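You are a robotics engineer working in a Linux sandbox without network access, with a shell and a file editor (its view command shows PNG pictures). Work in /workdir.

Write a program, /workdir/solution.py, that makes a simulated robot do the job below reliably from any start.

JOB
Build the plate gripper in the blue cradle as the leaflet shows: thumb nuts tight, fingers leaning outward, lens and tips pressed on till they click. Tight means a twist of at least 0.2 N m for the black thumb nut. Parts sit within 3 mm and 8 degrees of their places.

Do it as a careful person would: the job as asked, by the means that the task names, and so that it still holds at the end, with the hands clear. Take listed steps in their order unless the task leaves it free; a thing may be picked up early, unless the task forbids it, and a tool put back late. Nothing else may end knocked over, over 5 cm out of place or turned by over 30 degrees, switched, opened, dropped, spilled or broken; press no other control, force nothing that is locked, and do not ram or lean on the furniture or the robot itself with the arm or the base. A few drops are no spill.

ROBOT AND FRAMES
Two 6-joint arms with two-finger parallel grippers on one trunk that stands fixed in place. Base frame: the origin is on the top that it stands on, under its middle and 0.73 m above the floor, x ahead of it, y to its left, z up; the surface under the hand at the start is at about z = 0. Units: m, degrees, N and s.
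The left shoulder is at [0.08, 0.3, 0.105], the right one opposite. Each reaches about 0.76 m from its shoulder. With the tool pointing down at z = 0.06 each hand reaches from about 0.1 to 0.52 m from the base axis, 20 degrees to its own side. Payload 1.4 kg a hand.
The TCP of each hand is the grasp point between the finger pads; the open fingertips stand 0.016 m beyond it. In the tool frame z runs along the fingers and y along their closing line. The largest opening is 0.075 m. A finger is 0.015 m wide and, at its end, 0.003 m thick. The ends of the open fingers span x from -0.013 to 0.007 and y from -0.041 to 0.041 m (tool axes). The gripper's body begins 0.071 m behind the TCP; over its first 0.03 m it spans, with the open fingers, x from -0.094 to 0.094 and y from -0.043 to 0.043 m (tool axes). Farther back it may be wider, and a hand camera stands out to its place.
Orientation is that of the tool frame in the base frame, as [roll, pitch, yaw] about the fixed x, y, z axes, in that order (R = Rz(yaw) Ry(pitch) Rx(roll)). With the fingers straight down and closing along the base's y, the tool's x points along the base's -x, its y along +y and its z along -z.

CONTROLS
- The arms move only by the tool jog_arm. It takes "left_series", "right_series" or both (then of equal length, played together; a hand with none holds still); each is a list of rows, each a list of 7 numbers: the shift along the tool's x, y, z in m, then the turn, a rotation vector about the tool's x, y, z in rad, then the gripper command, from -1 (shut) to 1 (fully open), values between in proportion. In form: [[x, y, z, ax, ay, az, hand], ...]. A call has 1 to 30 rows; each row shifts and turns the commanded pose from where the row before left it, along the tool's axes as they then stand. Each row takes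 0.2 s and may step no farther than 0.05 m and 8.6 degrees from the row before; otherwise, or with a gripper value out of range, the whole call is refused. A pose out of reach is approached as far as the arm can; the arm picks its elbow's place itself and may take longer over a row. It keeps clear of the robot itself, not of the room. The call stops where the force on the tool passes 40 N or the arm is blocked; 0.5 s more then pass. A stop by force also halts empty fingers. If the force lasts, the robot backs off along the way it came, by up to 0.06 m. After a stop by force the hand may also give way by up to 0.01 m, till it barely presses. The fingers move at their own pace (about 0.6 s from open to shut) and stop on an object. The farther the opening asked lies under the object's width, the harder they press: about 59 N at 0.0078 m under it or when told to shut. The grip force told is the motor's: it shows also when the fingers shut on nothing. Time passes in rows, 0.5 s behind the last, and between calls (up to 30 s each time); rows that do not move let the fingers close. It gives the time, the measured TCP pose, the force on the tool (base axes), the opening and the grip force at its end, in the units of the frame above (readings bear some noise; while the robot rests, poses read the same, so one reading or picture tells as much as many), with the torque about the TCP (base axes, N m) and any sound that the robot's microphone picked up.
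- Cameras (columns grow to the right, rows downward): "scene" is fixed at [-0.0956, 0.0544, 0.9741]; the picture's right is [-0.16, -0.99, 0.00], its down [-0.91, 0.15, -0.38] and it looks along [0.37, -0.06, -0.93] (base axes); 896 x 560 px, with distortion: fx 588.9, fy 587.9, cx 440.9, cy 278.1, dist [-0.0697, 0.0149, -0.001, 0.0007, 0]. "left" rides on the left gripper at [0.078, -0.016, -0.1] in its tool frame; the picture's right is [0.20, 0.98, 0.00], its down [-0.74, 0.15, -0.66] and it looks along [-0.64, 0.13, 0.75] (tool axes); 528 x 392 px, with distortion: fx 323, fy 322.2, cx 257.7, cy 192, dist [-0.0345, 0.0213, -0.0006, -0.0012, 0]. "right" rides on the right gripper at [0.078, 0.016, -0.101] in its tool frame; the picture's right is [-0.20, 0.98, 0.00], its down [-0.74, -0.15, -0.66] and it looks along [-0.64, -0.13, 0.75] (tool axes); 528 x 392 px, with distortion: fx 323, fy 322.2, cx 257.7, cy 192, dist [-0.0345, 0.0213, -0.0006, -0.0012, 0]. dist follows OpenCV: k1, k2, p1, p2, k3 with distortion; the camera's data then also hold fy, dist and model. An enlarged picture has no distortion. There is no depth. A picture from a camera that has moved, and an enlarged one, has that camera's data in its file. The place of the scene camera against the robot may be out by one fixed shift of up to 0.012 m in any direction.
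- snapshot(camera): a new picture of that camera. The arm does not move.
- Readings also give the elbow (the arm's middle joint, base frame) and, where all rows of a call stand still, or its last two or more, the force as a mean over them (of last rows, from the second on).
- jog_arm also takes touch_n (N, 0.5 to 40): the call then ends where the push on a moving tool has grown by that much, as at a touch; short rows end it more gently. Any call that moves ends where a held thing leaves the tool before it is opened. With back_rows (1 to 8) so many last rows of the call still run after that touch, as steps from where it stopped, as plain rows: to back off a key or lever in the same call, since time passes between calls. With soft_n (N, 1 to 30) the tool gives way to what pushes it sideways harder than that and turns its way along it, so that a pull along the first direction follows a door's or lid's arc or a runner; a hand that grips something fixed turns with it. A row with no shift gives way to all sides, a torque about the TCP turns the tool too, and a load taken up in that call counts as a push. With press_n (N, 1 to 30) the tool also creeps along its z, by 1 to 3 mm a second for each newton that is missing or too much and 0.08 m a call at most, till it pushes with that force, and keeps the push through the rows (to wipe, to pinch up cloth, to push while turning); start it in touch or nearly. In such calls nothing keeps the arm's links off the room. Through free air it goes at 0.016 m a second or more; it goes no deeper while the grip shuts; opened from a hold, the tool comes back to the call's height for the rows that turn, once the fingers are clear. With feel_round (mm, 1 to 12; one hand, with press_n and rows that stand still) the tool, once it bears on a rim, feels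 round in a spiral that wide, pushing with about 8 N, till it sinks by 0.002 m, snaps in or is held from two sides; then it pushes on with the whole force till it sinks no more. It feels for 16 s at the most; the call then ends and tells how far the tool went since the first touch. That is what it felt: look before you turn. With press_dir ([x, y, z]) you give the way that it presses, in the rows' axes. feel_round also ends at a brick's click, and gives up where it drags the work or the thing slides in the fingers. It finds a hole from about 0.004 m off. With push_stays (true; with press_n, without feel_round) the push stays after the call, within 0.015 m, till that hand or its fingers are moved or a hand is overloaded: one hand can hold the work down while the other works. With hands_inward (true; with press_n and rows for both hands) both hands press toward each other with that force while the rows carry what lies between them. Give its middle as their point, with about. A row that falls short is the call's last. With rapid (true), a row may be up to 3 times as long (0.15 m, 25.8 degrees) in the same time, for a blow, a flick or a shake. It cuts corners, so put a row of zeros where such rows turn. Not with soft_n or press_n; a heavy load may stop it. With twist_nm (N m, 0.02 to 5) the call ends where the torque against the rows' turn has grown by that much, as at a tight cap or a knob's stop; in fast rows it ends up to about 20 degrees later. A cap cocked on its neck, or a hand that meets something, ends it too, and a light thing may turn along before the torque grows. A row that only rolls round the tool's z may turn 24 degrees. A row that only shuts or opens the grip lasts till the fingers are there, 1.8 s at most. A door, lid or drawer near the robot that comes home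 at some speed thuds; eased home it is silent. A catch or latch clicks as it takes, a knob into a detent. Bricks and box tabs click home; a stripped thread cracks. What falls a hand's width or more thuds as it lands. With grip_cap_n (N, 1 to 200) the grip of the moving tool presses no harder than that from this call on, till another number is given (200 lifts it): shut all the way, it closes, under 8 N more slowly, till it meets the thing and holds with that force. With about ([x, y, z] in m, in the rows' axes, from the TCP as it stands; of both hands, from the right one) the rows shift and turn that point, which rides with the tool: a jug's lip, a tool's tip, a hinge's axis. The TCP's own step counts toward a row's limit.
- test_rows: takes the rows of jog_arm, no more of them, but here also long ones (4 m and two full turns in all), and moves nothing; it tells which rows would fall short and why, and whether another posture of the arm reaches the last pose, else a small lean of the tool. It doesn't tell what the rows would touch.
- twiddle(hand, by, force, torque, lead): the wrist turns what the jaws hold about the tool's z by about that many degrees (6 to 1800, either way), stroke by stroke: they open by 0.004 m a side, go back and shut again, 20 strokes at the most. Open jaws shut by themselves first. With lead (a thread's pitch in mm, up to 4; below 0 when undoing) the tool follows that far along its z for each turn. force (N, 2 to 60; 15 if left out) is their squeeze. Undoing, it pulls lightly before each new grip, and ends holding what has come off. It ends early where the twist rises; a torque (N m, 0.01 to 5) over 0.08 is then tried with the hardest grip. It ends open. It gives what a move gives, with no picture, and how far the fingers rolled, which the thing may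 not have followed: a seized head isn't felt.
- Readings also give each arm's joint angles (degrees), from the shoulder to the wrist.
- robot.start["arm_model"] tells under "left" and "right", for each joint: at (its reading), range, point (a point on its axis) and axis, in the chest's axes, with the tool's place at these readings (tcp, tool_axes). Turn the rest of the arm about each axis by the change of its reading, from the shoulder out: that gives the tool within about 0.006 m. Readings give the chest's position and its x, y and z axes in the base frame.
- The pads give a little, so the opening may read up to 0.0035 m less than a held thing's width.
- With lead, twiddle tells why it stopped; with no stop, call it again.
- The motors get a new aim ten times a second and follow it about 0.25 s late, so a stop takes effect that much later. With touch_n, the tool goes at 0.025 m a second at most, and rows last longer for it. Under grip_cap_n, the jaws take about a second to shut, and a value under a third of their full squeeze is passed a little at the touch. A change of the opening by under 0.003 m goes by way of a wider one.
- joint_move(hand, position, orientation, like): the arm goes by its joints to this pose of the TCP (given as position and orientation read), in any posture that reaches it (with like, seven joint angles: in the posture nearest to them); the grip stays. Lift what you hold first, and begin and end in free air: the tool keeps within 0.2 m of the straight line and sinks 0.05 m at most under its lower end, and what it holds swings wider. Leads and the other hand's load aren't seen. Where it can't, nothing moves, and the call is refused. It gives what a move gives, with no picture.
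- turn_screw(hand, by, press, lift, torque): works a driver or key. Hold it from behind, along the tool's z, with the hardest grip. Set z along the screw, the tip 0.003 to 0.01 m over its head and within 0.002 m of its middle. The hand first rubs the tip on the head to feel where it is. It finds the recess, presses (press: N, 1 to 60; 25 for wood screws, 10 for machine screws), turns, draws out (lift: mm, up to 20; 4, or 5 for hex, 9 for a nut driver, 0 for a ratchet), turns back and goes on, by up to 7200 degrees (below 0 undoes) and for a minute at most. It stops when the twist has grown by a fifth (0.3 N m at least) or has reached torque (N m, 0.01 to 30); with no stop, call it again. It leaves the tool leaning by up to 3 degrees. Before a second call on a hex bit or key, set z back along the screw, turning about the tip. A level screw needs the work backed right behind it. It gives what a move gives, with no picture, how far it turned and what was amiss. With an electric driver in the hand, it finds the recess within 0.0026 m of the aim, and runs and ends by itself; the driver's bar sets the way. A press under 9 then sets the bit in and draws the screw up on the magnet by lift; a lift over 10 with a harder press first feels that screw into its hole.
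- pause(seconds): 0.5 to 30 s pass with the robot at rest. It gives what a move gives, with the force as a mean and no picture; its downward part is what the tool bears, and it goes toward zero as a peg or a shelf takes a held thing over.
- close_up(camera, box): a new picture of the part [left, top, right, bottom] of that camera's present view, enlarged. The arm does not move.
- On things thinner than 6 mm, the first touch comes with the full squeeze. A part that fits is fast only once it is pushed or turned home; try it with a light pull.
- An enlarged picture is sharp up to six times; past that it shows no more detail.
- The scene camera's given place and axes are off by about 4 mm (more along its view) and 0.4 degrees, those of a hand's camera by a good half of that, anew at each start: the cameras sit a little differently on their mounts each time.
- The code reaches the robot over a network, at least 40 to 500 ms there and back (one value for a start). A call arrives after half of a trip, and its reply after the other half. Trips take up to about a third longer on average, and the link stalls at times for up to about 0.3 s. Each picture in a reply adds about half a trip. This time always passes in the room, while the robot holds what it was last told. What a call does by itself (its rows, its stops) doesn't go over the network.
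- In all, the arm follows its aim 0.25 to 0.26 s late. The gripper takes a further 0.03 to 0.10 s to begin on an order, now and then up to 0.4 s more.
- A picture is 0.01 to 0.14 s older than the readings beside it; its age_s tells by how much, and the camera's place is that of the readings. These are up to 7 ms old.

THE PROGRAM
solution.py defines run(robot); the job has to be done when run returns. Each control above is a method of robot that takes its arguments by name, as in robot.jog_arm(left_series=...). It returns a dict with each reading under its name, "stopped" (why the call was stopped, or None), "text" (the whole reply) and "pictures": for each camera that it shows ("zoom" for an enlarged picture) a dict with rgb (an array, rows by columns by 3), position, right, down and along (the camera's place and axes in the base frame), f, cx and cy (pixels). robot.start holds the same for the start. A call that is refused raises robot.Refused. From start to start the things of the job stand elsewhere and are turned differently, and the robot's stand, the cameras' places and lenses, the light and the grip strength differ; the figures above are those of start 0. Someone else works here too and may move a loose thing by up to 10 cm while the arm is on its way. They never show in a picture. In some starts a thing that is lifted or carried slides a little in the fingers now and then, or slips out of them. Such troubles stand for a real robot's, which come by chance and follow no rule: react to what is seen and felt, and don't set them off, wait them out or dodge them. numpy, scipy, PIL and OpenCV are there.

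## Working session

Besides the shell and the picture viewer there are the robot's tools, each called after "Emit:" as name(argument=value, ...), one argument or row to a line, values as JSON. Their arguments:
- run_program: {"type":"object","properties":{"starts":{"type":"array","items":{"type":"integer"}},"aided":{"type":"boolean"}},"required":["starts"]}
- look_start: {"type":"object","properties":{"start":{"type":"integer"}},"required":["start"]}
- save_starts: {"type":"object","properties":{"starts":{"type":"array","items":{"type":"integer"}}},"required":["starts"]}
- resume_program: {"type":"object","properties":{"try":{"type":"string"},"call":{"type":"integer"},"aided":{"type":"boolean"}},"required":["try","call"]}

Start 0 reads:
time_s: 0.0
left_position: [0.3972, 0.2935, 0.1235]
left_orientation: [-179.3, -0.3, -179.9]
left_wrist_force: [0.1, -0.2, -0.4]
left_ft_torque: [0.0, -0.03, 0.01]
left_grip_width: 0.0749
left_finger_force: 0.1
left_joint angles: [0.7, 24.8, 0.0, 74.7, 80.8, 89.3, 0.8]
left_elbow: [0.1899, 0.2966, 0.3455]
right_position: [0.3988, -0.2938, 0.1275]
right_orientation: [179.3, -1.0, 179.8]
right_wrist_force: [0.5, 0.0, 0.7]
right_ft_torque: [-0.04, -0.01, -0.02]
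right_grip_width: 0.0751
right_finger_force: 0.1
right_joint angles: [0.6, 26.1, 0.0, 72.0, 82.9, 89.2, 0.8]
right_elbow: [0.1935, -0.2999, 0.3413]
chest position: [0.0, -0.0001, 0.1049]
chest axes: [[1.0, 0.0, 0.0], [0.0, 1.0, 0.0], [0.0, 0.0, 1.0]]
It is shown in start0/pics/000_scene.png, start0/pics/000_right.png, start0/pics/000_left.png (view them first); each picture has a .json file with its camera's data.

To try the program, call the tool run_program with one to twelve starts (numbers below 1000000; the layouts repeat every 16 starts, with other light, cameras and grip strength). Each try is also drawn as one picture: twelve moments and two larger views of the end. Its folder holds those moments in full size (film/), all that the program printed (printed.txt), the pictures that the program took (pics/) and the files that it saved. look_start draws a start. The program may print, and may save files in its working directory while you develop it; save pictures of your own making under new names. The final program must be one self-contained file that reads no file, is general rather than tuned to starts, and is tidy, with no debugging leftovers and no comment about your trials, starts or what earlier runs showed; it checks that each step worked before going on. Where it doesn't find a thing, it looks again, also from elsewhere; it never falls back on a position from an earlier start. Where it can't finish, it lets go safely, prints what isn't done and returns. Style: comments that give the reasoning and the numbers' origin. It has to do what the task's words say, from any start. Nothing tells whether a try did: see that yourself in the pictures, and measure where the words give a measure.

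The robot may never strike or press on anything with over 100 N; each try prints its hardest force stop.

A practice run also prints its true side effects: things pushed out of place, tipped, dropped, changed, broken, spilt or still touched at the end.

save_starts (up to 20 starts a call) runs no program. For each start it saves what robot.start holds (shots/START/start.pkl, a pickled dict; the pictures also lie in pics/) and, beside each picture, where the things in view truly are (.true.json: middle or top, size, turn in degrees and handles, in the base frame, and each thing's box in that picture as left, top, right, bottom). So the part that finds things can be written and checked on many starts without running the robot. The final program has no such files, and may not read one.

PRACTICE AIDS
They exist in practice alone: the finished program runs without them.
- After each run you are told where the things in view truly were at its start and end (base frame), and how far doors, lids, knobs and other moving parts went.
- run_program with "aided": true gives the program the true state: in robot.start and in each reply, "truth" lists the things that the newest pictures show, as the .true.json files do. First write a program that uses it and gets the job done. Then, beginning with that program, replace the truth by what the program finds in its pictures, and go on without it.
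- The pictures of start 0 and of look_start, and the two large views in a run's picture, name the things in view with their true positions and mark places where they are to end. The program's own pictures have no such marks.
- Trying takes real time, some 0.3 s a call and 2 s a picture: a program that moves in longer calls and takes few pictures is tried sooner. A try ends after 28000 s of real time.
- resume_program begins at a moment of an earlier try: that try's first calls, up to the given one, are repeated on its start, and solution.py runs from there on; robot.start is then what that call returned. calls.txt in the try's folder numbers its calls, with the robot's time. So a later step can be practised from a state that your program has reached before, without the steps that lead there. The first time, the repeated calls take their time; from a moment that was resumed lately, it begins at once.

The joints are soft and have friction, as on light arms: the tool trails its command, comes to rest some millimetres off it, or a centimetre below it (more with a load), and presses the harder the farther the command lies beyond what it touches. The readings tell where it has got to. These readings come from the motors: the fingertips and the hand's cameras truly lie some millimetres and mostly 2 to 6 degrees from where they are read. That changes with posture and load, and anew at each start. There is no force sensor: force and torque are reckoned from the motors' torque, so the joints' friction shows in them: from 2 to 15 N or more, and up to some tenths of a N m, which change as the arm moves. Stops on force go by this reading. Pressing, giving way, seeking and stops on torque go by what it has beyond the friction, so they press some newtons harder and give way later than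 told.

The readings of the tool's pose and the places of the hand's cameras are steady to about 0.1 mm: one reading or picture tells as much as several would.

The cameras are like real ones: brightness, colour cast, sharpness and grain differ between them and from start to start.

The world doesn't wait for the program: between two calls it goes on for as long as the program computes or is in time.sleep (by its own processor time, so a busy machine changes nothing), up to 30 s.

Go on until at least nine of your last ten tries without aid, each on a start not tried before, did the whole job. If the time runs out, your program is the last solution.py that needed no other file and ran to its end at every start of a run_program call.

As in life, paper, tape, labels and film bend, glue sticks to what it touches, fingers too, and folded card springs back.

```bash
cd /workdir; ls -laR . | head -50; cat start0/pics/*.json; nproc; free -g; python3 -V; pip list 2>/dev/null
```

```text
.:
total 16
drwxr-xr-x  4 agent agent 4096 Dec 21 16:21 .
drwxr-xr-x 22 root  root  4096 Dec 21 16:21 ..
drwxr-xr-x  2 agent agent 4096 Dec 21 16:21 pics
drwxr-xr-x  3 agent agent 4096 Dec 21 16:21 start0

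./pics:
total 8
drwxr-xr-x 2 agent agent 4096 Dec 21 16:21 .
drwxr-xr-x 4 agent agent 4096 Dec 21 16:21 ..

./start0:
total 12
drwxr-xr-x 3 agent agent 4096 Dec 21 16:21 .
drwxr-xr-x 4 agent agent 4096 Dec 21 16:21 ..
drwxr-xr-x 2 agent agent 4096 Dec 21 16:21 pics

./start0/pics:
total 1076
drwxr-xr-x 2 agent agent   4096 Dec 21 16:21 .
drwxr-xr-x 3 agent agent   4096 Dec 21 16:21 ..
-rw-r--r-- 1 agent agent    279 Jan  1  1970 000_left.json
-rw-r--r-- 1 agent agent 212137 Jan  1  1970 000_left.png
-rw-r--r-- 1 agent agent    278 Jan  1  1970 000_right.json
-rw-r--r-- 1 agent agent 246824 Jan  1  1970 000_right.png
-rw-r--r-- 1 agent agent    278 Jan  1  1970 000_scene.json
-rw-r--r-- 1 agent agent 615752 Jan  1  1970 000_scene.png
{"position": [0.3184, 0.2785, 0.2238], "right": [-0.2042, 0.9788, -0.0102], "down": [0.7412, 0.1614, 0.6517], "along": [0.6395, 0.1255, -0.7585], "f": 323.0, "cx": 257.7, "cy": 192.0, "fy": 322.2, "dist": [-0.0345, 0.0213, -0.0006, -0.0012, 0], "model": "radial", "age_s": 0.029}{"position": [0.3228, -0.2795, 0.2291], "right": [0.206, 0.9785, 0.0088], "down": [0.7496, -0.1636, 0.6413], "along": [0.629, -0.1255, -0.7673], "f": 323.0, "cx": 257.7, "cy": 192.0, "fy": 322.2, "dist": [-0.0345, 0.0213, -0.0006, -0.0012, 0], "model": "radial", "age_s": 0.055}{"position": [-0.0956, 0.0544, 0.9741], "right": [-0.1631, -0.9866, 0.0], "down": [-0.9142, 0.1511, -0.3761], "along": [0.3711, -0.0613, -0.9266], "f": 588.9, "cx": 440.9, "cy": 278.1, "fy": 587.9, "dist": [-0.0697, 0.0149, -0.001, 0.0007, 0], "model": "radial", "age_s": 0.036}2
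               total        used        free      shared  buff/cache   available
Mem:               3           0           3           0           0           3
Swap:              0           0           0
Python 3.13.15
```

View /workdir/start0/pics/000_scene.png

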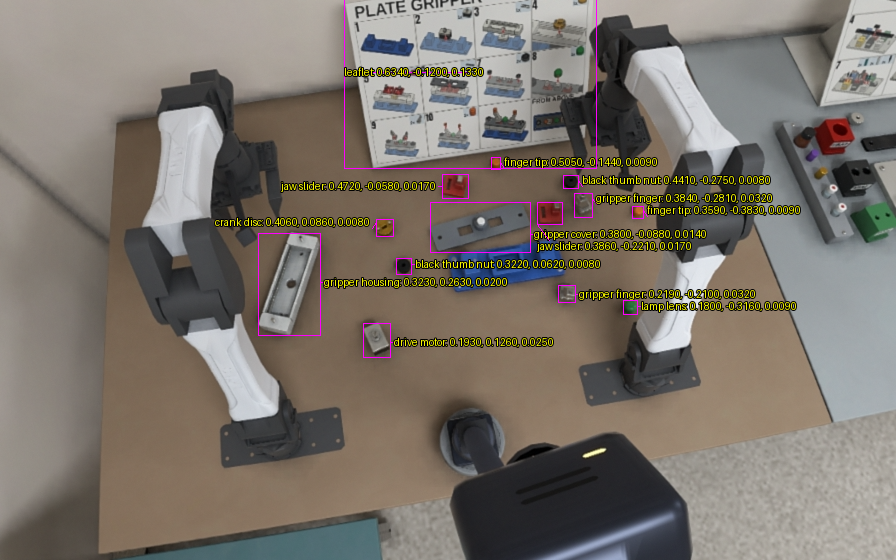

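View /workdir/start0/pics/000_right.png

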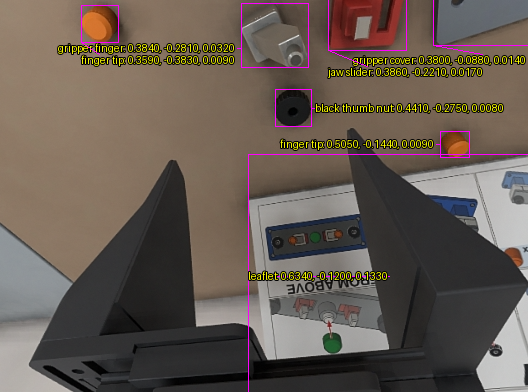

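View /workdir/start0/pics/000_left.png

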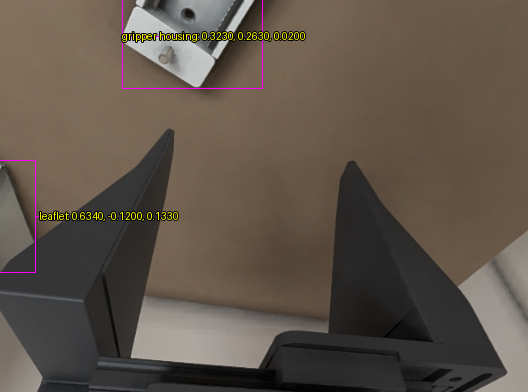

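Emit:
save_starts(
  starts=[0,1,2,3,4,5,6,7,8,9,10,11,12,13,14,15],
)

```text
shots/0: start.pkl, pics/000_scene.true.json, pics/000_right.true.json, pics/000_left.true.json
shots/1: start.pkl, pics/000_scene.true.json, pics/000_right.true.json, pics/000_left.true.json
shots/2: start.pkl, pics/000_scene.true.json, pics/000_right.true.json, pics/000_left.true.json
shots/3: start.pkl, pics/000_scene.true.json, pics/000_right.true.json, pics/000_left.true.json
shots/4: start.pkl, pics/000_scene.true.json, pics/000_right.true.json, pics/000_left.true.json
shots/5: start.pkl, pics/000_scene.true.json, pics/000_right.true.json, pics/000_left.true.json
shots/6: start.pkl, pics/000_scene.true.json, pics/000_right.true.json, pics/000_left.true.json
shots/7: start.pkl, pics/000_scene.true.json, pics/000_right.true.json, pics/000_left.true.json
shots/8: start.pkl, pics/000_scene.true.json, pics/000_right.true.json, pics/000_left.true.json
shots/9: start.pkl, pics/000_scene.true.json, pics/000_right.true.json, pics/000_left.true.json
shots/10: start.pkl, pics/000_scene.true.json, pics/000_right.true.json, pics/000_left.true.json
shots/11: start.pkl, pics/000_scene.true.json, pics/000_right.true.json, pics/000_left.true.json
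shots/12: start.pkl, pics/000_scene.true.json, pics/000_right.true.json, pics/000_left.true.json
shots/13: start.pkl, pics/000_scene.true.json, pics/000_right.true.json, pics/000_left.true.json
shots/14: start.pkl, pics/000_scene.true.json, pics/000_right.true.json, pics/000_left.true.json
shots/15: start.pkl, pics/000_scene.true.json, pics/000_right.true.json, pics/000_left.true.json
```

```bash
cd /workdir; cat > solution.py <<'EOF'
import numpy as np
from PIL import Image
def run(robot):
    s=robot.start
    for k,v in s.items():
        if k!='pictures': print(k,v)
    for name,box in dict(leaf=[340,0,610,175],a=[345,0,480,90],b=[470,0,605,90],c=[355,75,490,170],d=[470,70,605,165],e=[430,180,600,300],f=[240,220,400,360],g=[540,150,660,320]).items():
        r=robot.close_up(camera='scene',box=box)
        p=r['pictures']['zoom']
        print(name,{k:v for k,v in p.items() if k!='rgb'},p['rgb'].shape, r['text'])
EOF
```

```text
(no output)
```

Emit:
run_program(
  starts=[0],
  aided=true,
)

```text
start 0: the program ran to its end; ended at 4 s after 8 calls; force stops 0; side effects: none; picture: runs/002_start0/film.png
truly, at the start (base frame, m): drive motor middle [0.193, 0.126, 0.025], turned -164.0 degrees; gripper housing middle [0.323, 0.263, 0.02], turned -22.0 degrees; crank disc middle [0.406, 0.086, 0.008], turned 112.0 degrees; gripper cover middle [0.38, -0.088, 0.014], turned -82.0 degrees; jaw slider middle [0.472, -0.058, 0.017], turned -112.0 degrees; gripper finger middle [0.384, -0.281, 0.032], turned 104.0 degrees; jaw slider middle [0.386, -0.221, 0.017], turned -98.0 degrees; gripper finger middle [0.219, -0.21, 0.032], turned 161.0 degrees; lamp lens middle [0.18, -0.316, 0.009], turned 111.0 degrees; black thumb nut middle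 [0.322, 0.062, 0.008], turned -141.0 degrees; finger tip middle [0.359, -0.383, 0.009], turned -60.0 degrees; black thumb nut middle [0.441, -0.275, 0.008], turned 70.0 degrees; finger tip middle [0.505, -0.144, 0.009], turned -67.0 degrees; leaflet middle [0.634, -0.12, 0.133], turned -90.0 degrees
truly, at the end (base frame, m): drive motor middle [0.193, 0.126, 0.025], turned -164.0 degrees; gripper housing middle [0.323, 0.263, 0.02], turned -22.0 degrees; crank disc middle [0.406, 0.086, 0.008], turned 112.0 degrees; gripper cover middle [0.38, -0.088, 0.014], turned -82.0 degrees; jaw slider middle [0.472, -0.058, 0.017], turned -112.0 degrees; gripper finger middle [0.384, -0.281, 0.032], turned 104.0 degrees; jaw slider middle [0.386, -0.221, 0.017], turned -98.0 degrees; gripper finger middle [0.219, -0.21, 0.032], turned 161.0 degrees; lamp lens middle [0.18, -0.316, 0.009], turned 111.0 degrees; black thumb nut middle [0.322, 0.062, 0.008], turned -141.0 degrees; finger tip middle [0.359, -0.383, 0.009], turned -60.0 degrees; black thumb nut middle [0.441, -0.275, 0.008], turned 70.0 degrees; finger tip middle [0.505, -0.144, 0.009], turned -67.0 degrees; leaflet middle [0.634, -0.12, 0.133], turned -90.0 degrees
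l_axes': [[-0.9998, 0.0032, 0.0177], [0.0034, 0.9999, 0.0129], [-0.0177, 0.0129, -0.9998]]}}
leaf {'position': array([-0.0956,  0.0544,  0.9741]), 'right': array([-0.1631, -0.9866,  0.    ]), 'down': array([-0.9142,  0.1511, -0.3761]), 'along': array([ 0.3711, -0.0613, -0.9266]), 'f': 1838.3, 'cx': 339.2, 'cy': 886.0, 'age_s': 0.033} (563, 896, 3) 3.12 times; it has an f, cx and cy of its own
a {'position': array([-0.0956,  0.0544,  0.9741]), 'right': array([-0.1631, -0.9866,  0.    ]), 'down': array([-0.9142,  0.1511, -0.3761]), 'along': array([ 0.3711, -0.0613, -0.9266]), 'f': 3548.3, 'cx': 622.6, 'cy': 1705.6, 'age_s': 0.043} (563, 896, 3) 6.03 times; it has an f, cx and cy of its own
b {'position': array([-0.0956,  0.0544,  0.9741]), 'right': array([-0.1631, -0.9866,  0.    ]), 'down': array([-0.9142,  0.1511, -0.3761]), 'along': array([ 0.3711, -0.0613, -0.9266]), 'f': 3522.4, 'cx': -139.5, 'cy': 1697.2, 'age_s': 0.049} (563, 896, 3) 5.98 times; it has an f, cx and cy of its own
c {'position': array([-0.0956,  0.0544,  0.9741]), 'right': array([-0.1631, -0.9866,  0.    ]), 'down': array([-0.9142,  0.1511, -0.3761]), 'along': array([ 0.3711, -0.0613, -0.9266]), 'f': 3428.6, 'cx': 556.7, 'cy': 1194.9, 'age_s': 0.029} (563, 896, 3) 5.82 times; it has an f, cx and cy of its own
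d {'position': array([-0.0956,  0.0544,  0.9741]), 'right': array([-0.1631, -0.9866,  0.    ]), 'down': array([-0.9142,  0.1511, -0.3761]), 'along': array([ 0.3711, -0.0613, -0.9266]), 'f': 3404.3, 'cx': -116.6, 'cy': 1219.7, 'age_s': 0.053} (563, 896, 3) 5.78 times; it has an f, cx and cy of its own
e {'position': array([-0.0956,  0.0544,  0.9741]), 'right': array([-0.1631, -0.9866,  0.    ]), 'down': array([-0.9142,  0.1511, -0.3761]), 'along': array([ 0.3711, -0.0613, -0.9266]), 'f': 2743.8, 'cx': 100.5, 'cy': 460.2, 'age_s': 0.04} (563, 896, 3) 4.66 times; it has an f, cx and cy of its own
f {'position': array([-0.0956,  0.0544,  0.9741]), 'right': array([-0.1631, -0.9866,  0.    ]), 'down': array([-0.9142,  0.1511, -0.3761]), 'along': array([ 0.3711, -0.0613, -0.9266]), 'f': 2341.1, 'cx': 932.7, 'cy': 233.2, 'age_s': 0.026} (563, 896, 3) 3.98 times; it has an f, cx and cy of its own
g {'position': array([-0.0956,  0.0544,  0.9741]), 'right': array([-0.1631, -0.9866,  0.    ]), 'down': array([-0.9142,  0.1511, -0.3761]), 'along': array([ 0.3711, -0.0613, -0.9266]), 'f': 1926.4, 'cx': -77.1, 'cy': 424.3, 'age_s': 0.03} (563, 896, 3) 3.27 times; it has an f, cx and cy of its own
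```

```bash
cd /workdir; ls -R runs/002_start0 shots/0; cat runs/002_start0/printed.txt | head -40; cat runs/002_start0/calls.txt; cat shots/0/pics/000_scene.true.json
```

```text
runs/002_start0:
calls.txt
film
film.png
pics
printed.txt
solution.py

runs/002_start0/film:
00_0s.png
01_0s.png
02_0s.png
03_0s.png
04_0s.png
05_0s.png
06_4s.png
07_4s.png
08_4s.png
09_4s.png
10_4s.png
11_4s.png

runs/002_start0/pics:
000_left.json
000_left.png
000_right.json
000_right.png
000_scene.json
000_scene.png
001_zoom.json
001_zoom.png
002_zoom.json
002_zoom.png
003_zoom.json
003_zoom.png
004_zoom.json
004_zoom.png
005_zoom.json
005_zoom.png
006_zoom.json
006_zoom.png
007_zoom.json
007_zoom.png
008_zoom.json
008_zoom.png

shots/0:
pics
start.pkl

shots/0/pics:
000_left.json
000_left.png
000_left.true.json
000_right.json
000_right.png
000_right.true.json
000_scene.json
000_scene.png
000_scene.true.json
stopped None
text time_s: 0.0
left_position: [0.3972, 0.2935, 0.1235]
left_orientation: [-179.3, -0.3, -179.9]
left_wrist_force: [0.1, -0.2, -0.4]
left_ft_torque: [0.0, -0.03, 0.01]
left_grip_width: 0.0749
left_finger_force: 0.1
left_joint angles: [0.7, 24.8, 0.0, 74.7, 80.8, 89.3, 0.8]
left_elbow: [0.1899, 0.2966, 0.3455]
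right_position: [0.3988, -0.2938, 0.1275]
right_orientation: [179.3, -1.0, 179.8]
right_wrist_force: [0.5, 0.0, 0.7]
right_ft_torque: [-0.04, -0.01, -0.02]
right_grip_width: 0.0751
right_finger_force: 0.1
right_joint angles: [0.6, 26.1, 0.0, 72.0, 82.9, 89.2, 0.8]
right_elbow: [0.1935, -0.2999, 0.3413]
chest position: [0.0, -0.0001, 0.1049]
chest axes: [[1.0, 0.0, 0.0], [0.0, 1.0, 0.0], [0.0, 0.0, 1.0]]
time_s 0.0
left_position [0.3972, 0.2935, 0.1235]
left_orientation [-179.3, -0.3, -179.9]
left_wrist_force [0.1, -0.2, -0.4]
left_ft_torque [0.0, -0.03, 0.01]
left_grip_width 0.0749
left_finger_force 0.1
left_joint angles [0.7, 24.8, 0.0, 74.7, 80.8, 89.3, 0.8]
left_elbow [0.1899, 0.2966, 0.3455]
right_position [0.3988, -0.2938, 0.1275]
right_orientation [179.3, -1.0, 179.8]
right_wrist_force [0.5, 0.0, 0.7]
right_ft_torque [-0.04, -0.01, -0.02]
right_grip_width 0.0751
right_finger_force 0.1
right_joint angles [0.6, 26.1, 0.0, 72.0, 82.9, 89.2, 0.8]
right_elbow [0.1935, -0.2999, 0.3413]
chest position [0.0, -0.0001, 0.1049]
chest axes [[1.0, 0.0, 0.0], [0.0, 1.0, 0.0], [0.0, 0.0, 1.0]]
truth [{'name': 'drive motor', 'centre': [0.193, 0.126, 0.025], 'size': [0.044, 0.028, 0.05], 'yaw': -164.0, 'tilt': 0, 'foot_top_z': [0.0, 0.05]}, {'name': 'gripper housing', 'centre': [0.323, 0.263, 0.02], 'size': [0.18, 0.052, 0.04], 'yaw': -22.0, 'tilt': 0, 'foot_top_z': [0.0, 0.04]}, {'name': 'crank disc', 'centre': [0.406, 0.086, 0.008], 'size': [0.032, 0.032, 0.015], 'yaw': 112.0, 'tilt': 0, 'foot_top_z': [0.0, 0.015]}, {'name': 'gripper cover', 'centre': [0.38, -0.088, 0.014], 'size': [0.18, 0.052, 0.027], 'yaw': -82.0, 'tilt': 0, 'foot_top_z': [0.0, 0.027]}, {'name': 'jaw slider', 'centre': [0.472, -0.058, 0.017], 'size': [0.042, 0.043, 0.034], 'yaw': -112.0, 'tilt': 0, 'foot_top_z':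 [0.0, 0.034]}, {'name': 'gripper finger', 'centre': [0.384, -0.281, 0.032], 'size': [0.032, 0.024, 0.063], 'yaw': 104.0, 'tilt': 0, 'foot_top_z': [0.0, 0.063]}, {'name': 'jaw slider', 'centre': [0.386, -0.221, 0.017], 'size': [0.042, 0.043, 0.034], 'yaw': -98.0, 'tilt': 0, 'foot_top_z': [0.0, 0.034]}, {'name': 'gripper finger', 'centre': [0.219, -0.21, 0.032], 'size': [0.032, 0.024, 0.063], 'yaw': 161.0, 'tilt': 0, 'foot_top_z': [0.0, 0.063]}, {'name': 'lamp lens', 'centre': [0.18, -0.316, 0.009], 'size': [0.022, 0.022, 0.017], 'yaw': 111.0, 'tilt': 0, 'foot_top_z': [0.0, 0.017]}, {'name': 'black thumb nut', 'centre': [0.322, 0.062, 0.008], 'size': [0.025, 0.025, 0.016], 'yaw': -141.0, 'tilt': 0, 'foot_top_z': [0.0, 0.016]}, {'name': 'finger tip', 'centre': [0.359, -0.383, 0.009], 'size': [0.017, 0.017, 0.018], 'yaw': -60.0, 'tilt': 0, 'foot_top_z': [0.0, 0.018]}, {'name': 'black thumb nut', 'centre': [0.441, -0.275, 0.008], 'size': [0.025, 0.025, 0.016], 'yaw': 70.0, 'tilt': 0, 'foot_top_z': [0.0, 0.016]}, {'name': 'finger tip', 'centre': [0.505, -0.144, 0.009], 'size': [0.017, 0.017, 0.018], 'yaw': -67.0, 'tilt': 0, 'foot_top_z': [0.0, 0.018]}, {'name': 'leaflet', 'centre': [0.634, -0.12, 0.133], 'size': [0.42, 0.193, 0.265], 'yaw': -90.0, 'tilt': 0, 'foot_top_z': [0.0, 0.265]}]
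1 0.2 s close_up
2 0.6 s close_up
3 1.1 s close_up
4 1.6 s close_up
5 1.9 s close_up
6 2.4 s close_up
7 2.8 s close_up
8 3.3 s close_up
{"time_s": 0.0, "things": [{"name": "drive motor", "centre": [0.193, 0.126, 0.025], "size": [0.044, 0.028, 0.05], "yaw": -164.0, "tilt": 0, "foot_top_z": [0.0, 0.05], "box": [363, 323, 390, 357]}, {"name": "gripper housing", "centre": [0.323, 0.263, 0.02], "size": [0.18, 0.052, 0.04], "yaw": -22.0, "tilt": 0, "foot_top_z": [0.0, 0.04], "box": [258, 233, 320, 335]}, {"name": "crank disc", "centre": [0.406, 0.086, 0.008], "size": [0.032, 0.032, 0.015], "yaw": 112.0, "tilt": 0, "foot_top_z": [0.0, 0.015], "box": [376, 219, 393, 236]}, {"name": "gripper cover", "centre": [0.38, -0.088, 0.014], "size": [0.18, 0.052, 0.027], "yaw": -82.0, "tilt": 0, "foot_top_z": [0.0, 0.027], "box": [430, 202, 530, 252]}, {"name": "jaw slider", "centre": [0.472, -0.058, 0.017], "size": [0.042, 0.043, 0.034], "yaw": -112.0, "tilt": 0, "foot_top_z": [0.0, 0.034], "box": [442, 174, 468, 198]}, {"name": "gripper finger", "centre": [0.384, -0.281, 0.032], "size": [0.032, 0.024, 0.063], "yaw": 104.0, "tilt": 0, "foot_top_z": [0.0, 0.063], "box": [574, 193, 592, 217]}, {"name": "jaw slider", "centre": [0.386, -0.221, 0.017], "size": [0.042, 0.043, 0.034], "yaw": -98.0, "tilt": 0, "foot_top_z": [0.0, 0.034], "box": [537, 202, 562, 224]}, {"name": "gripper finger", "centre": [0.219, -0.21, 0.032], "size": [0.032, 0.024, 0.063], "yaw": 161.0, "tilt": 0, "foot_top_z": [0.0, 0.063], "box": [558, 285, 575, 302]}, {"name": "lamp lens", "centre": [0.18, -0.316, 0.009], "size": [0.022, 0.022, 0.017], "yaw": 111.0, "tilt": 0, "foot_top_z": [0.0, 0.017], "box": [623, 300, 637, 314]}, {"name": "black thumb nut", "centre": [0.322, 0.062, 0.008], "size": [0.025, 0.025, 0.016], "yaw":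 -141.0, "tilt": 0, "foot_top_z": [0.0, 0.016], "box": [396, 258, 411, 274]}, {"name": "finger tip", "centre": [0.359, -0.383, 0.009], "size": [0.017, 0.017, 0.018], "yaw": -60.0, "tilt": 0, "foot_top_z": [0.0, 0.018], "box": [632, 206, 643, 218]}, {"name": "black thumb nut", "centre": [0.441, -0.275, 0.008], "size": [0.025, 0.025, 0.016], "yaw": 70.0, "tilt": 0, "foot_top_z": [0.0, 0.016], "box": [563, 175, 578, 188]}, {"name": "finger tip", "centre": [0.505, -0.144, 0.009], "size": [0.017, 0.017, 0.018], "yaw": -67.0, "tilt": 0, "foot_top_z": [0.0, 0.018], "box": [491, 157, 500, 169]}, {"name": "leaflet", "centre": [0.634, -0.12, 0.133], "size": [0.42, 0.193, 0.265], "yaw": -90.0, "tilt": 0, "foot_top_z": [0.0, 0.265], "box": [344, -18, 596, 168]}]}
```

View /workdir/runs/002_start0/pics/001_zoom.png

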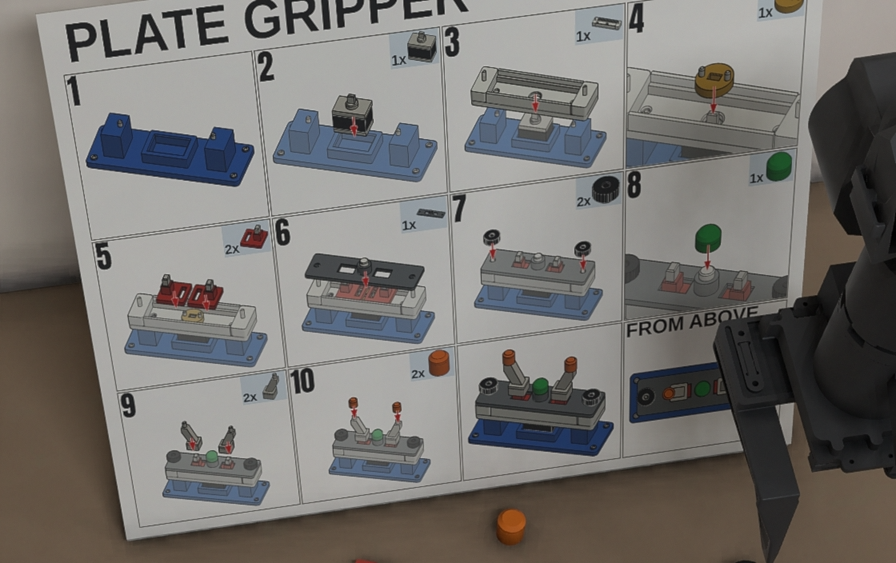

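View /workdir/runs/002_start0/pics/002_zoom.png

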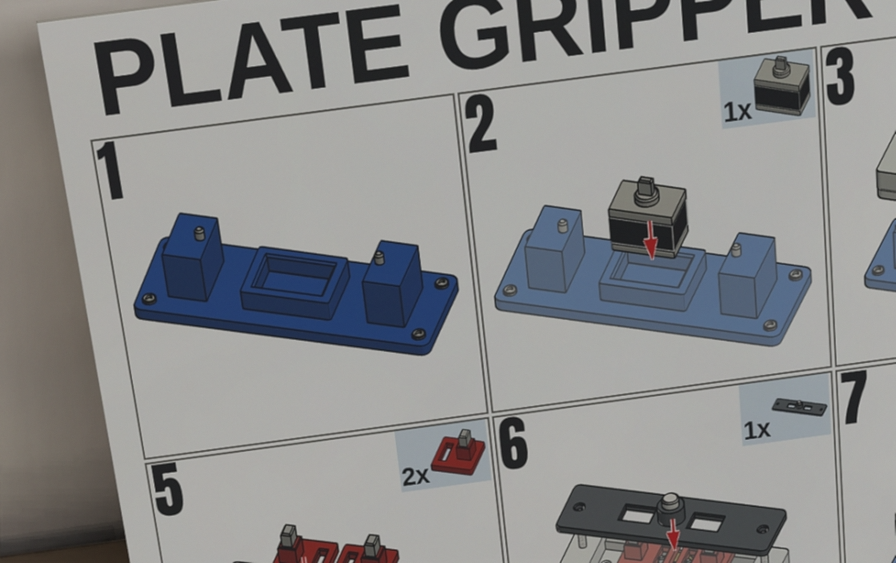

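View /workdir/runs/002_start0/pics/003_zoom.png

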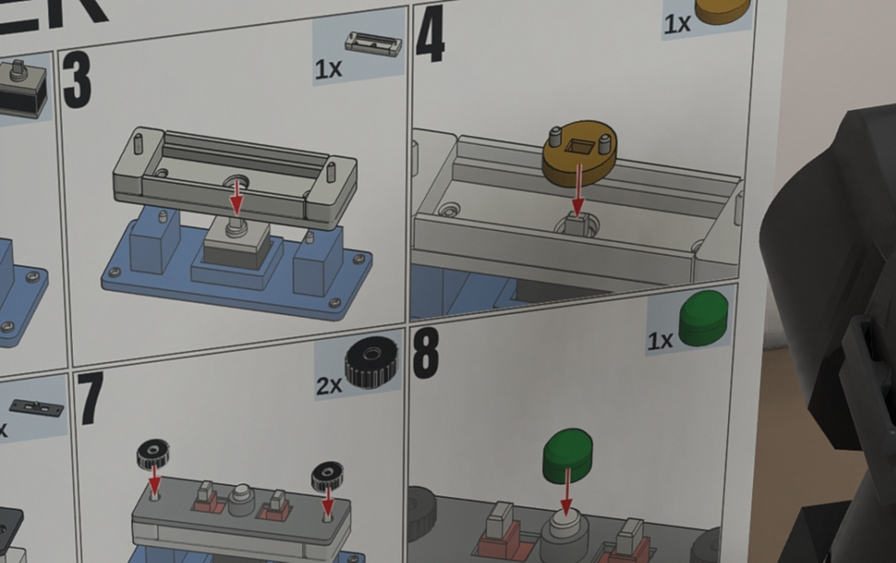

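View /workdir/runs/002_start0/pics/004_zoom.png

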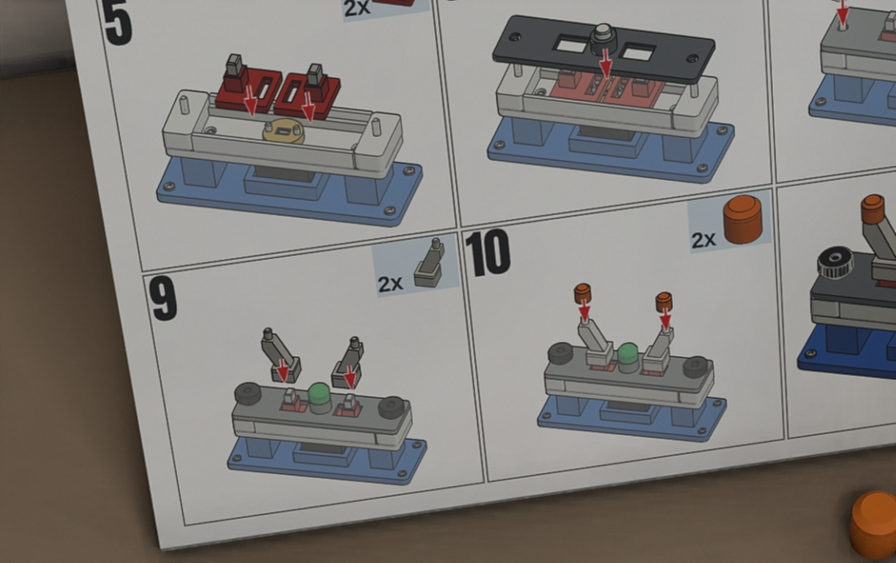

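View /workdir/runs/002_start0/pics/005_zoom.png

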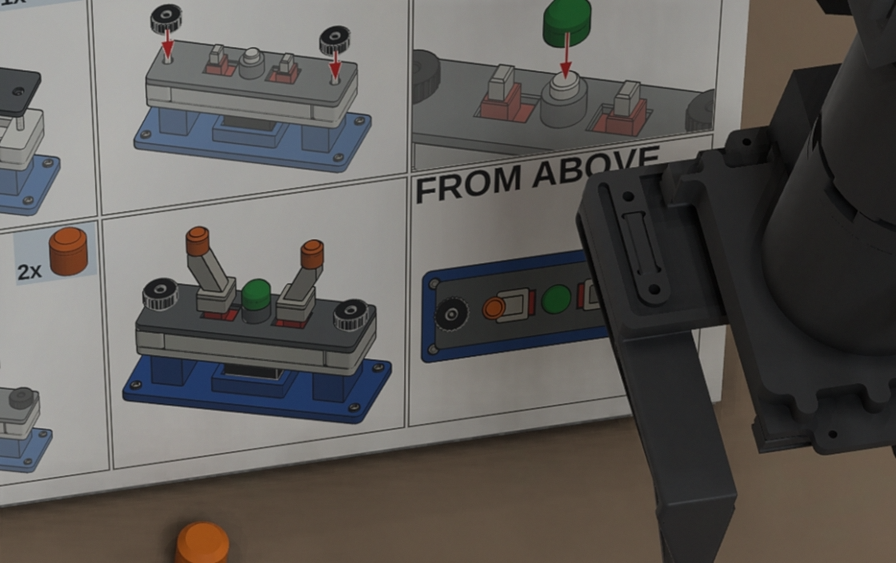

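View /workdir/runs/002_start0/pics/006_zoom.png

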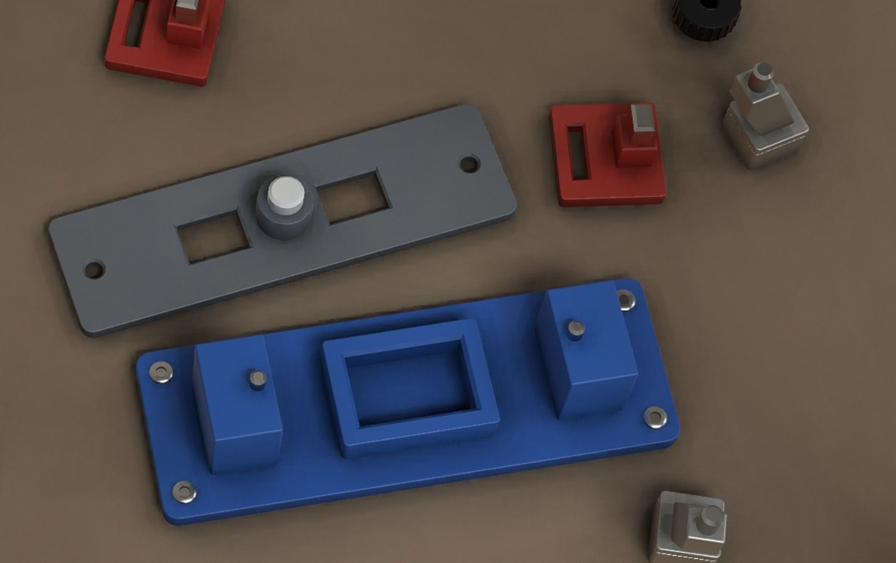

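View /workdir/runs/002_start0/pics/007_zoom.png

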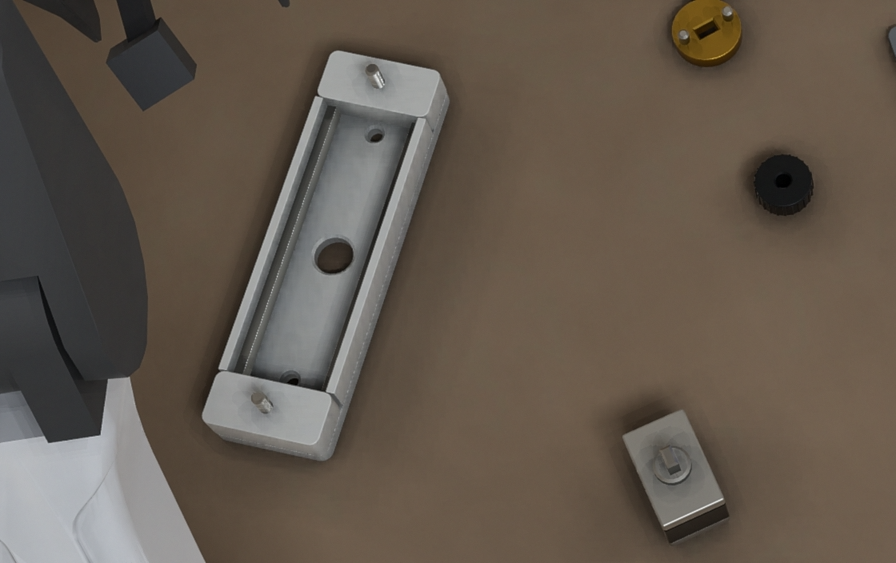

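View /workdir/runs/002_start0/pics/008_zoom.png

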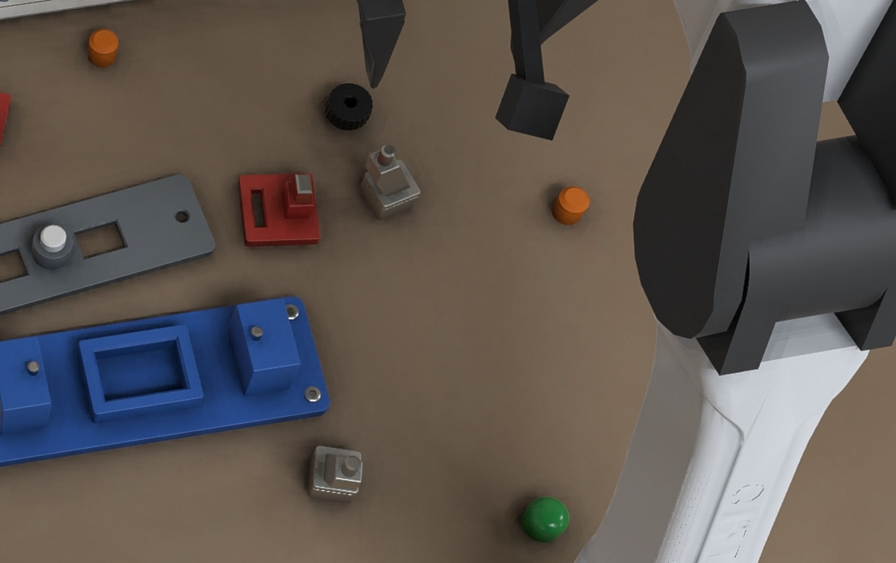

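```bash
cd /workdir; python3 - <<'EOF'
from PIL import Image
import pickle, json
for g in range(4):
    im=Image.new('RGB',(1792,1120))
    for i in range(4):
        im.paste(Image.open(f'shots/{g*4+i}/pics/000_scene.png'),((i%2)*896,(i//2)*560))
    im.save(f'pics/m{g}.png')
s=pickle.load(open('shots/0/start.pkl','rb'))
print(s.keys()); print(s['arm_model'])
for i in range(16):
    t=json.load(open(f'shots/{i}/pics/000_scene.true.json'))['things']
    print(i, '; '.join(f"{x['name'].split()[-1]} {x['centre'][0]:.2f},{x['centre'][1]:.2f},{x['yaw']:.0f}" for x in t))
    print('    ',set(tuple(x['size']) for x in t)==set(tuple(x['size']) for x in json.load(open(f'shots/0/pics/000_scene.true.json'))['things']), json.load(open(f'shots/{i}/pics/000_scene.json'))['position'])
EOF
python3 -c "import cv2,scipy,numpy;print(cv2.__version__,scipy.__version__,numpy.__version__)"; which gcc cc g++; python3 -c "import matplotlib"; python3 -c "import numba"
```

```text
dict_keys(['stopped', 'text', 'time_s', 'left_position', 'left_orientation', 'left_wrist_force', 'left_ft_torque', 'left_grip_width', 'left_finger_force', 'left_joint angles', 'left_elbow', 'right_position', 'right_orientation', 'right_wrist_force', 'right_ft_torque', 'right_grip_width', 'right_finger_force', 'right_joint angles', 'right_elbow', 'chest position', 'chest axes', 'pictures', 'arm_model'])
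{'left': {'at': [0.69, 24.78, 0.0, 74.69, 80.78, 89.32, 0.77], 'range': [[-148.0, 173.0], [-88.0, 118.0], [0.0, 0.0], [2.0, 175.0], [-88.0, 88.0], [2.0, 178.0], [-118.0, 118.0]], 'point': [[0.06, 0.3, -0.0409], [0.08, 0.2997, 0.0], [0.08, 0.2997, 0.0], [0.1906, 0.2984, 0.2397], [0.4421, 0.2954, 0.2586], [0.4813, 0.2949, 0.1844], [0.4417, 0.295, 0.1493]], 'axis': [[0.0, 0.0, -1.0], [0.012, 0.9999, 0.0], [0.0, 0.0, 0.0], [0.012, 0.9999, 0.0], [0.012, 0.9999, 0.0], [0.9999, -0.012, -0.0043], [0.0044, 0.0119, 0.9999]], 'slides': [False, False, False, False, False, False, False], 'tcp': [0.3971, 0.2934, 0.0185], 'tool_axes': [[-1.0, -0.0015, 0.0044], [-0.0015, 0.9999, -0.0119], [-0.0044, -0.0119, -0.9999]]}, 'right': {'at': [0.58, 26.09, 0.0, 72.04, 82.88, 89.25, 0.76], 'range': [[-148.0, 173.0], [-88.0, 118.0], [0.0, 0.0], [2.0, 175.0], [-88.0, 88.0], [2.0, 178.0], [-118.0, 118.0]], 'point': [[0.06, -0.3, -0.0409], [0.08, -0.2998, 0.0], [0.08, -0.2998, 0.0], [0.1961, -0.2986, 0.2371], [0.4471, -0.296, 0.2619], [0.4853, -0.2957, 0.1872], [0.4452, -0.2956, 0.1526]], 'axis': [[0.0, 0.0, 1.0], [-0.0101, 0.9999, 0.0], [0.0, 0.0, 0.0], [-0.0101, 0.9999, 0.0], [-0.0101, 0.9999, 0.0], [-0.9998, -0.0101, 0.0176], [-0.0177, 0.0129, -0.9998]], 'slides': [False, False, False, False, False, False, False], 'tcp': [0.3988, -0.2938, 0.0225], 'tool_axes': [[-0.9998, 0.0032, 0.0177], [0.0034, 0.9999, 0.0129], [-0.0177, 0.0129, -0.9998]]}}
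0 motor 0.19,0.13,-164; housing 0.32,0.26,-22; disc 0.41,0.09,112; cover 0.38,-0.09,-82; slider 0.47,-0.06,-112; finger 0.38,-0.28,104; slider 0.39,-0.22,-98; finger 0.22,-0.21,161; lens 0.18,-0.32,111; nut 0.32,0.06,-141; tip 0.36,-0.38,-60; nut 0.44,-0.28,70; tip 0.51,-0.14,-67; leaflet 0.63,-0.12,-90
     True [-0.0956, 0.0544, 0.9741]
1 housing 0.40,0.02,88; disc 0.50,0.18,143; cover 0.39,-0.18,19; slider 0.48,-0.35,-33; finger 0.32,-0.41,99; slider 0.30,0.13,152; finger 0.17,-0.13,-137; lens 0.25,-0.21,-130; nut 0.13,0.20,5; tip 0.54,-0.33,-148; nut 0.37,0.35,-105; tip 0.17,-0.23,-159; leaflet 0.63,-0.02,-90
     False [0.0268, -0.9108, 0.4083]
2 motor 0.35,0.17,-131; housing 0.41,-0.06,98; disc 0.18,0.30,-153; cover 0.17,-0.22,-92; slider 0.48,0.22,148; finger 0.31,-0.23,8; slider 0.18,-0.07,-59; finger 0.40,-0.26,127; lens 0.41,-0.33,53; nut 0.49,0.08,-117; tip 0.47,-0.21,108; nut 0.18,0.03,-28; tip 0.23,-0.12,113; leaflet 0.63,-0.02,-90
     True [-0.323, -0.6228, 0.4632]
3 motor 0.31,-0.05,-4; housing 0.44,-0.45,-137; disc 0.27,-0.10,131; cover 0.57,-0.53,-119; slider 0.65,-0.27,-137; finger 0.41,-0.28,162; slider 0.29,-0.23,127; finger 0.71,-0.37,-59; lens 0.38,-0.04,82; nut 0.12,-0.19,79; tip 0.55,-0.16,93; nut 0.51,-0.12,74; tip 0.57,-0.24,95; leaflet 0.67,-0.04,-47
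     True [0.7592, -1.5095, 0.4462]
4 motor 0.21,0.16,-176; housing 0.18,0.08,-167; disc 0.14,0.29,-113; cover 0.26,-0.31,147; slider 0.36,-0.06,152; finger 0.27,-0.12,43; slider 0.33,0.10,-115; finger 0.10,-0.16,176; nut 0.28,0.18,17; tip 0.41,-0.35,68; nut -0.00,0.17,-159; tip 0.02,-0.12,-161; leaflet 0.53,-0.06,-92; bottle 0.34,-0.69,-90; probe 0.30,-0.69,-90; pin 0.27,-0.69,-90
     False [-0.6282, -0.7993, 0.6876]
5 motor 0.36,0.21,-125; housing 0.41,0.00,-121; disc 0.57,0.12,26; cover 0.41,-0.50,-170; slider 0.18,-0.05,-134; finger 0.15,-0.14,147; slider 0.42,-0.38,-118; finger 0.19,-0.29,105; lens 0.20,-0.24,37; nut 0.27,0.12,-105; tip 0.33,-0.31,170; nut 0.40,-0.17,109; tip 0.39,-0.29,8; leaflet 0.63,-0.17,-90
     True [-0.3108, 0.4906, 0.5077]
6 motor 0.49,0.24,58; housing 0.26,0.18,-16; disc 0.41,0.19,-44; cover 0.24,-0.21,-18; slider 0.44,-0.37,-74; finger 0.25,-0.33,88; finger 0.59,-0.29,32; lens 0.50,0.08,111; nut 0.37,0.08,26; tip 0.40,-0.17,-177; nut 0.40,0.04,-88; tip 0.50,-0.22,-17; probe 0.41,-0.64,-90; leaflet 0.63,-0.02,-90; pin 0.36,-0.64,-90; bottle 0.45,-0.64,-90
     False [-0.0902, -1.1872, 0.5926]
7 motor 0.51,0.24,105; housing 0.35,0.16,-4; cover 0.15,-0.07,79; slider 0.46,-0.09,53; finger 0.33,-0.27,-74; slider 0.21,0.22,166; finger 0.41,-0.39,112; lens 0.48,0.14,3; nut 0.18,0.07,-31; nut 0.46,0.06,-11; tip 0.32,-0.33,-95; probe 0.41,-0.64,-90; pin 0.36,-0.64,-90; leaflet 0.63,-0.02,-90; bottle 0.45,-0.64,-90; vial 0.33,-0.64,-90
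     False [-0.6138, -0.889, 0.537]
8 motor 0.18,0.11,161; housing 0.26,0.01,47; disc 0.33,-0.26,-165; cover 0.34,-0.43,-166; slider 0.62,-0.43,56; finger 0.50,-0.14,-10; slider 0.54,-0.26,-132; finger 0.51,-0.39,161; lens 0.37,0.09,-21; nut 0.41,-0.03,-36; tip 0.45,0.02,-71; nut 0.23,-0.14,-3; tip 0.51,-0.01,171; leaflet 0.60,0.08,-45
     True [0.5701, -1.1527, 0.3889]
9 motor 0.40,0.14,-19; housing 0.25,0.12,-149; disc 0.45,0.22,-108; cover 0.14,-0.09,-71; slider 0.39,-0.08,96; finger 0.39,-0.40,-135; slider 0.41,-0.15,127; finger 0.48,-0.12,41; lens 0.36,-0.22,-63; nut 0.23,0.27,-142; nut 0.28,0.33,-56; tip 0.37,-0.31,46; probe 0.41,-0.64,-90; pin 0.36,-0.64,-90; leaflet 0.63,-0.02,-90; bottle 0.45,-0.64,-90
     False [-0.2553, 0.6765, 0.4511]
10 housing 0.24,0.05,-168; disc 0.46,0.10,98; cover 0.23,-0.34,-6; slider 0.43,-0.05,16; finger 0.24,-0.25,170; finger 0.44,-0.30,-156; lens 0.50,-0.24,166; nut 0.39,0.12,-107; tip 0.50,-0.29,-171; nut 0.43,-0.15,62; tip 0.36,-0.29,85; leaflet 0.63,-0.12,-90
     False [-0.0963, -1.1658, 0.5179]
11 motor 0.20,0.34,-92; housing 0.13,0.12,-108; disc 0.33,0.35,25; cover 0.38,-0.12,-2; slider 0.40,0.08,-33; finger 0.46,0.15,84; slider 0.30,0.25,112; finger 0.53,-0.16,-122; lens 0.08,-0.12,95; nut 0.41,0.31,-127; tip 0.19,-0.08,85; nut 0.40,0.47,-128; tip 0.39,0.23,38; bottle 0.45,-0.54,-90; leaflet 0.63,0.10,-89
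     False [-0.3551, -0.5312, 0.3698]
12 motor 0.43,0.36,-61; housing 0.39,-0.12,-82; disc 0.35,0.28,72; cover 0.27,-0.27,-100; slider 0.52,0.25,56; finger 0.44,-0.33,98; slider 0.47,-0.18,-70; finger 0.48,-0.25,-126; lens 0.23,-0.08,117; nut 0.31,0.14,-144; nut 0.25,0.14,-35; tip 0.37,-0.27,120; leaflet 0.63,-0.03,-89
     True [-0.2923, -0.5902, 0.3902]
13 motor 0.27,-0.29,-176; housing 0.25,0.04,30; disc 0.47,-0.07,170; cover 0.46,-0.47,-104; slider 0.37,-0.05,-154; finger 0.52,-0.14,-171; slider 0.55,-0.23,-60; finger 0.65,-0.34,171; lens 0.62,-0.28,140; nut 0.28,0.21,164; tip 0.56,-0.09,146; nut 0.31,-0.02,-64; tip 0.75,-0.14,-131; leaflet 0.60,0.08,-45
     True [0.7965, -0.9963, 0.3255]
14 motor 0.45,-0.17,-48; housing 0.33,-0.02,178; disc 0.25,0.09,-93; cover 0.22,-0.57,172; slider 0.48,-0.32,-90; finger 0.19,-0.25,124; slider 0.53,0.05,-91; finger 0.21,-0.32,22; lens 0.37,-0.33,14; nut 0.40,-0.11,-44; tip 0.42,-0.42,-47; nut 0.43,0.09,-2; tip 0.42,-0.47,68; leaflet 0.63,-0.22,-90
     True [-0.3825, 0.4792, 0.4815]
15 motor 0.36,0.37,-142; housing 0.44,0.12,104; disc 0.33,0.24,58; cover 0.47,-0.35,6; slider 0.32,0.14,-18; finger 0.22,-0.23,-42; slider 0.36,-0.17,99; finger 0.38,-0.09,-148; lens 0.28,-0.28,-64; nut 0.20,0.11,119; tip 0.41,-0.02,-14; nut 0.19,0.01,1; tip 0.47,-0.02,-104; leaflet 0.61,-0.01,-87; probe 0.41,-0.64,-90; pin 0.36,-0.64,-90
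     False [-0.0104, 0.0554, 1.1111]
4.12.0 1.16.1 2.3.5which: no gcc in (/usr/local/sbin:/usr/local/bin:/usr/sbin:/usr/bin:/sbin:/bin)
which: no cc in (/usr/local/sbin:/usr/local/bin:/usr/sbin:/usr/bin:/sbin:/bin)
which: no g++ in (/usr/local/sbin:/usr/local/bin:/usr/sbin:/usr/bin:/sbin:/bin)
Traceback (most recent call last):
  File "<string>", line 1, in <module>
    import matplotlib
ModuleNotFoundError: No module named 'matplotlib'
Traceback (most recent call last):
  File "<string>", line 1, in <module>
    import numba
ModuleNotFoundError: No module named 'numba'
```

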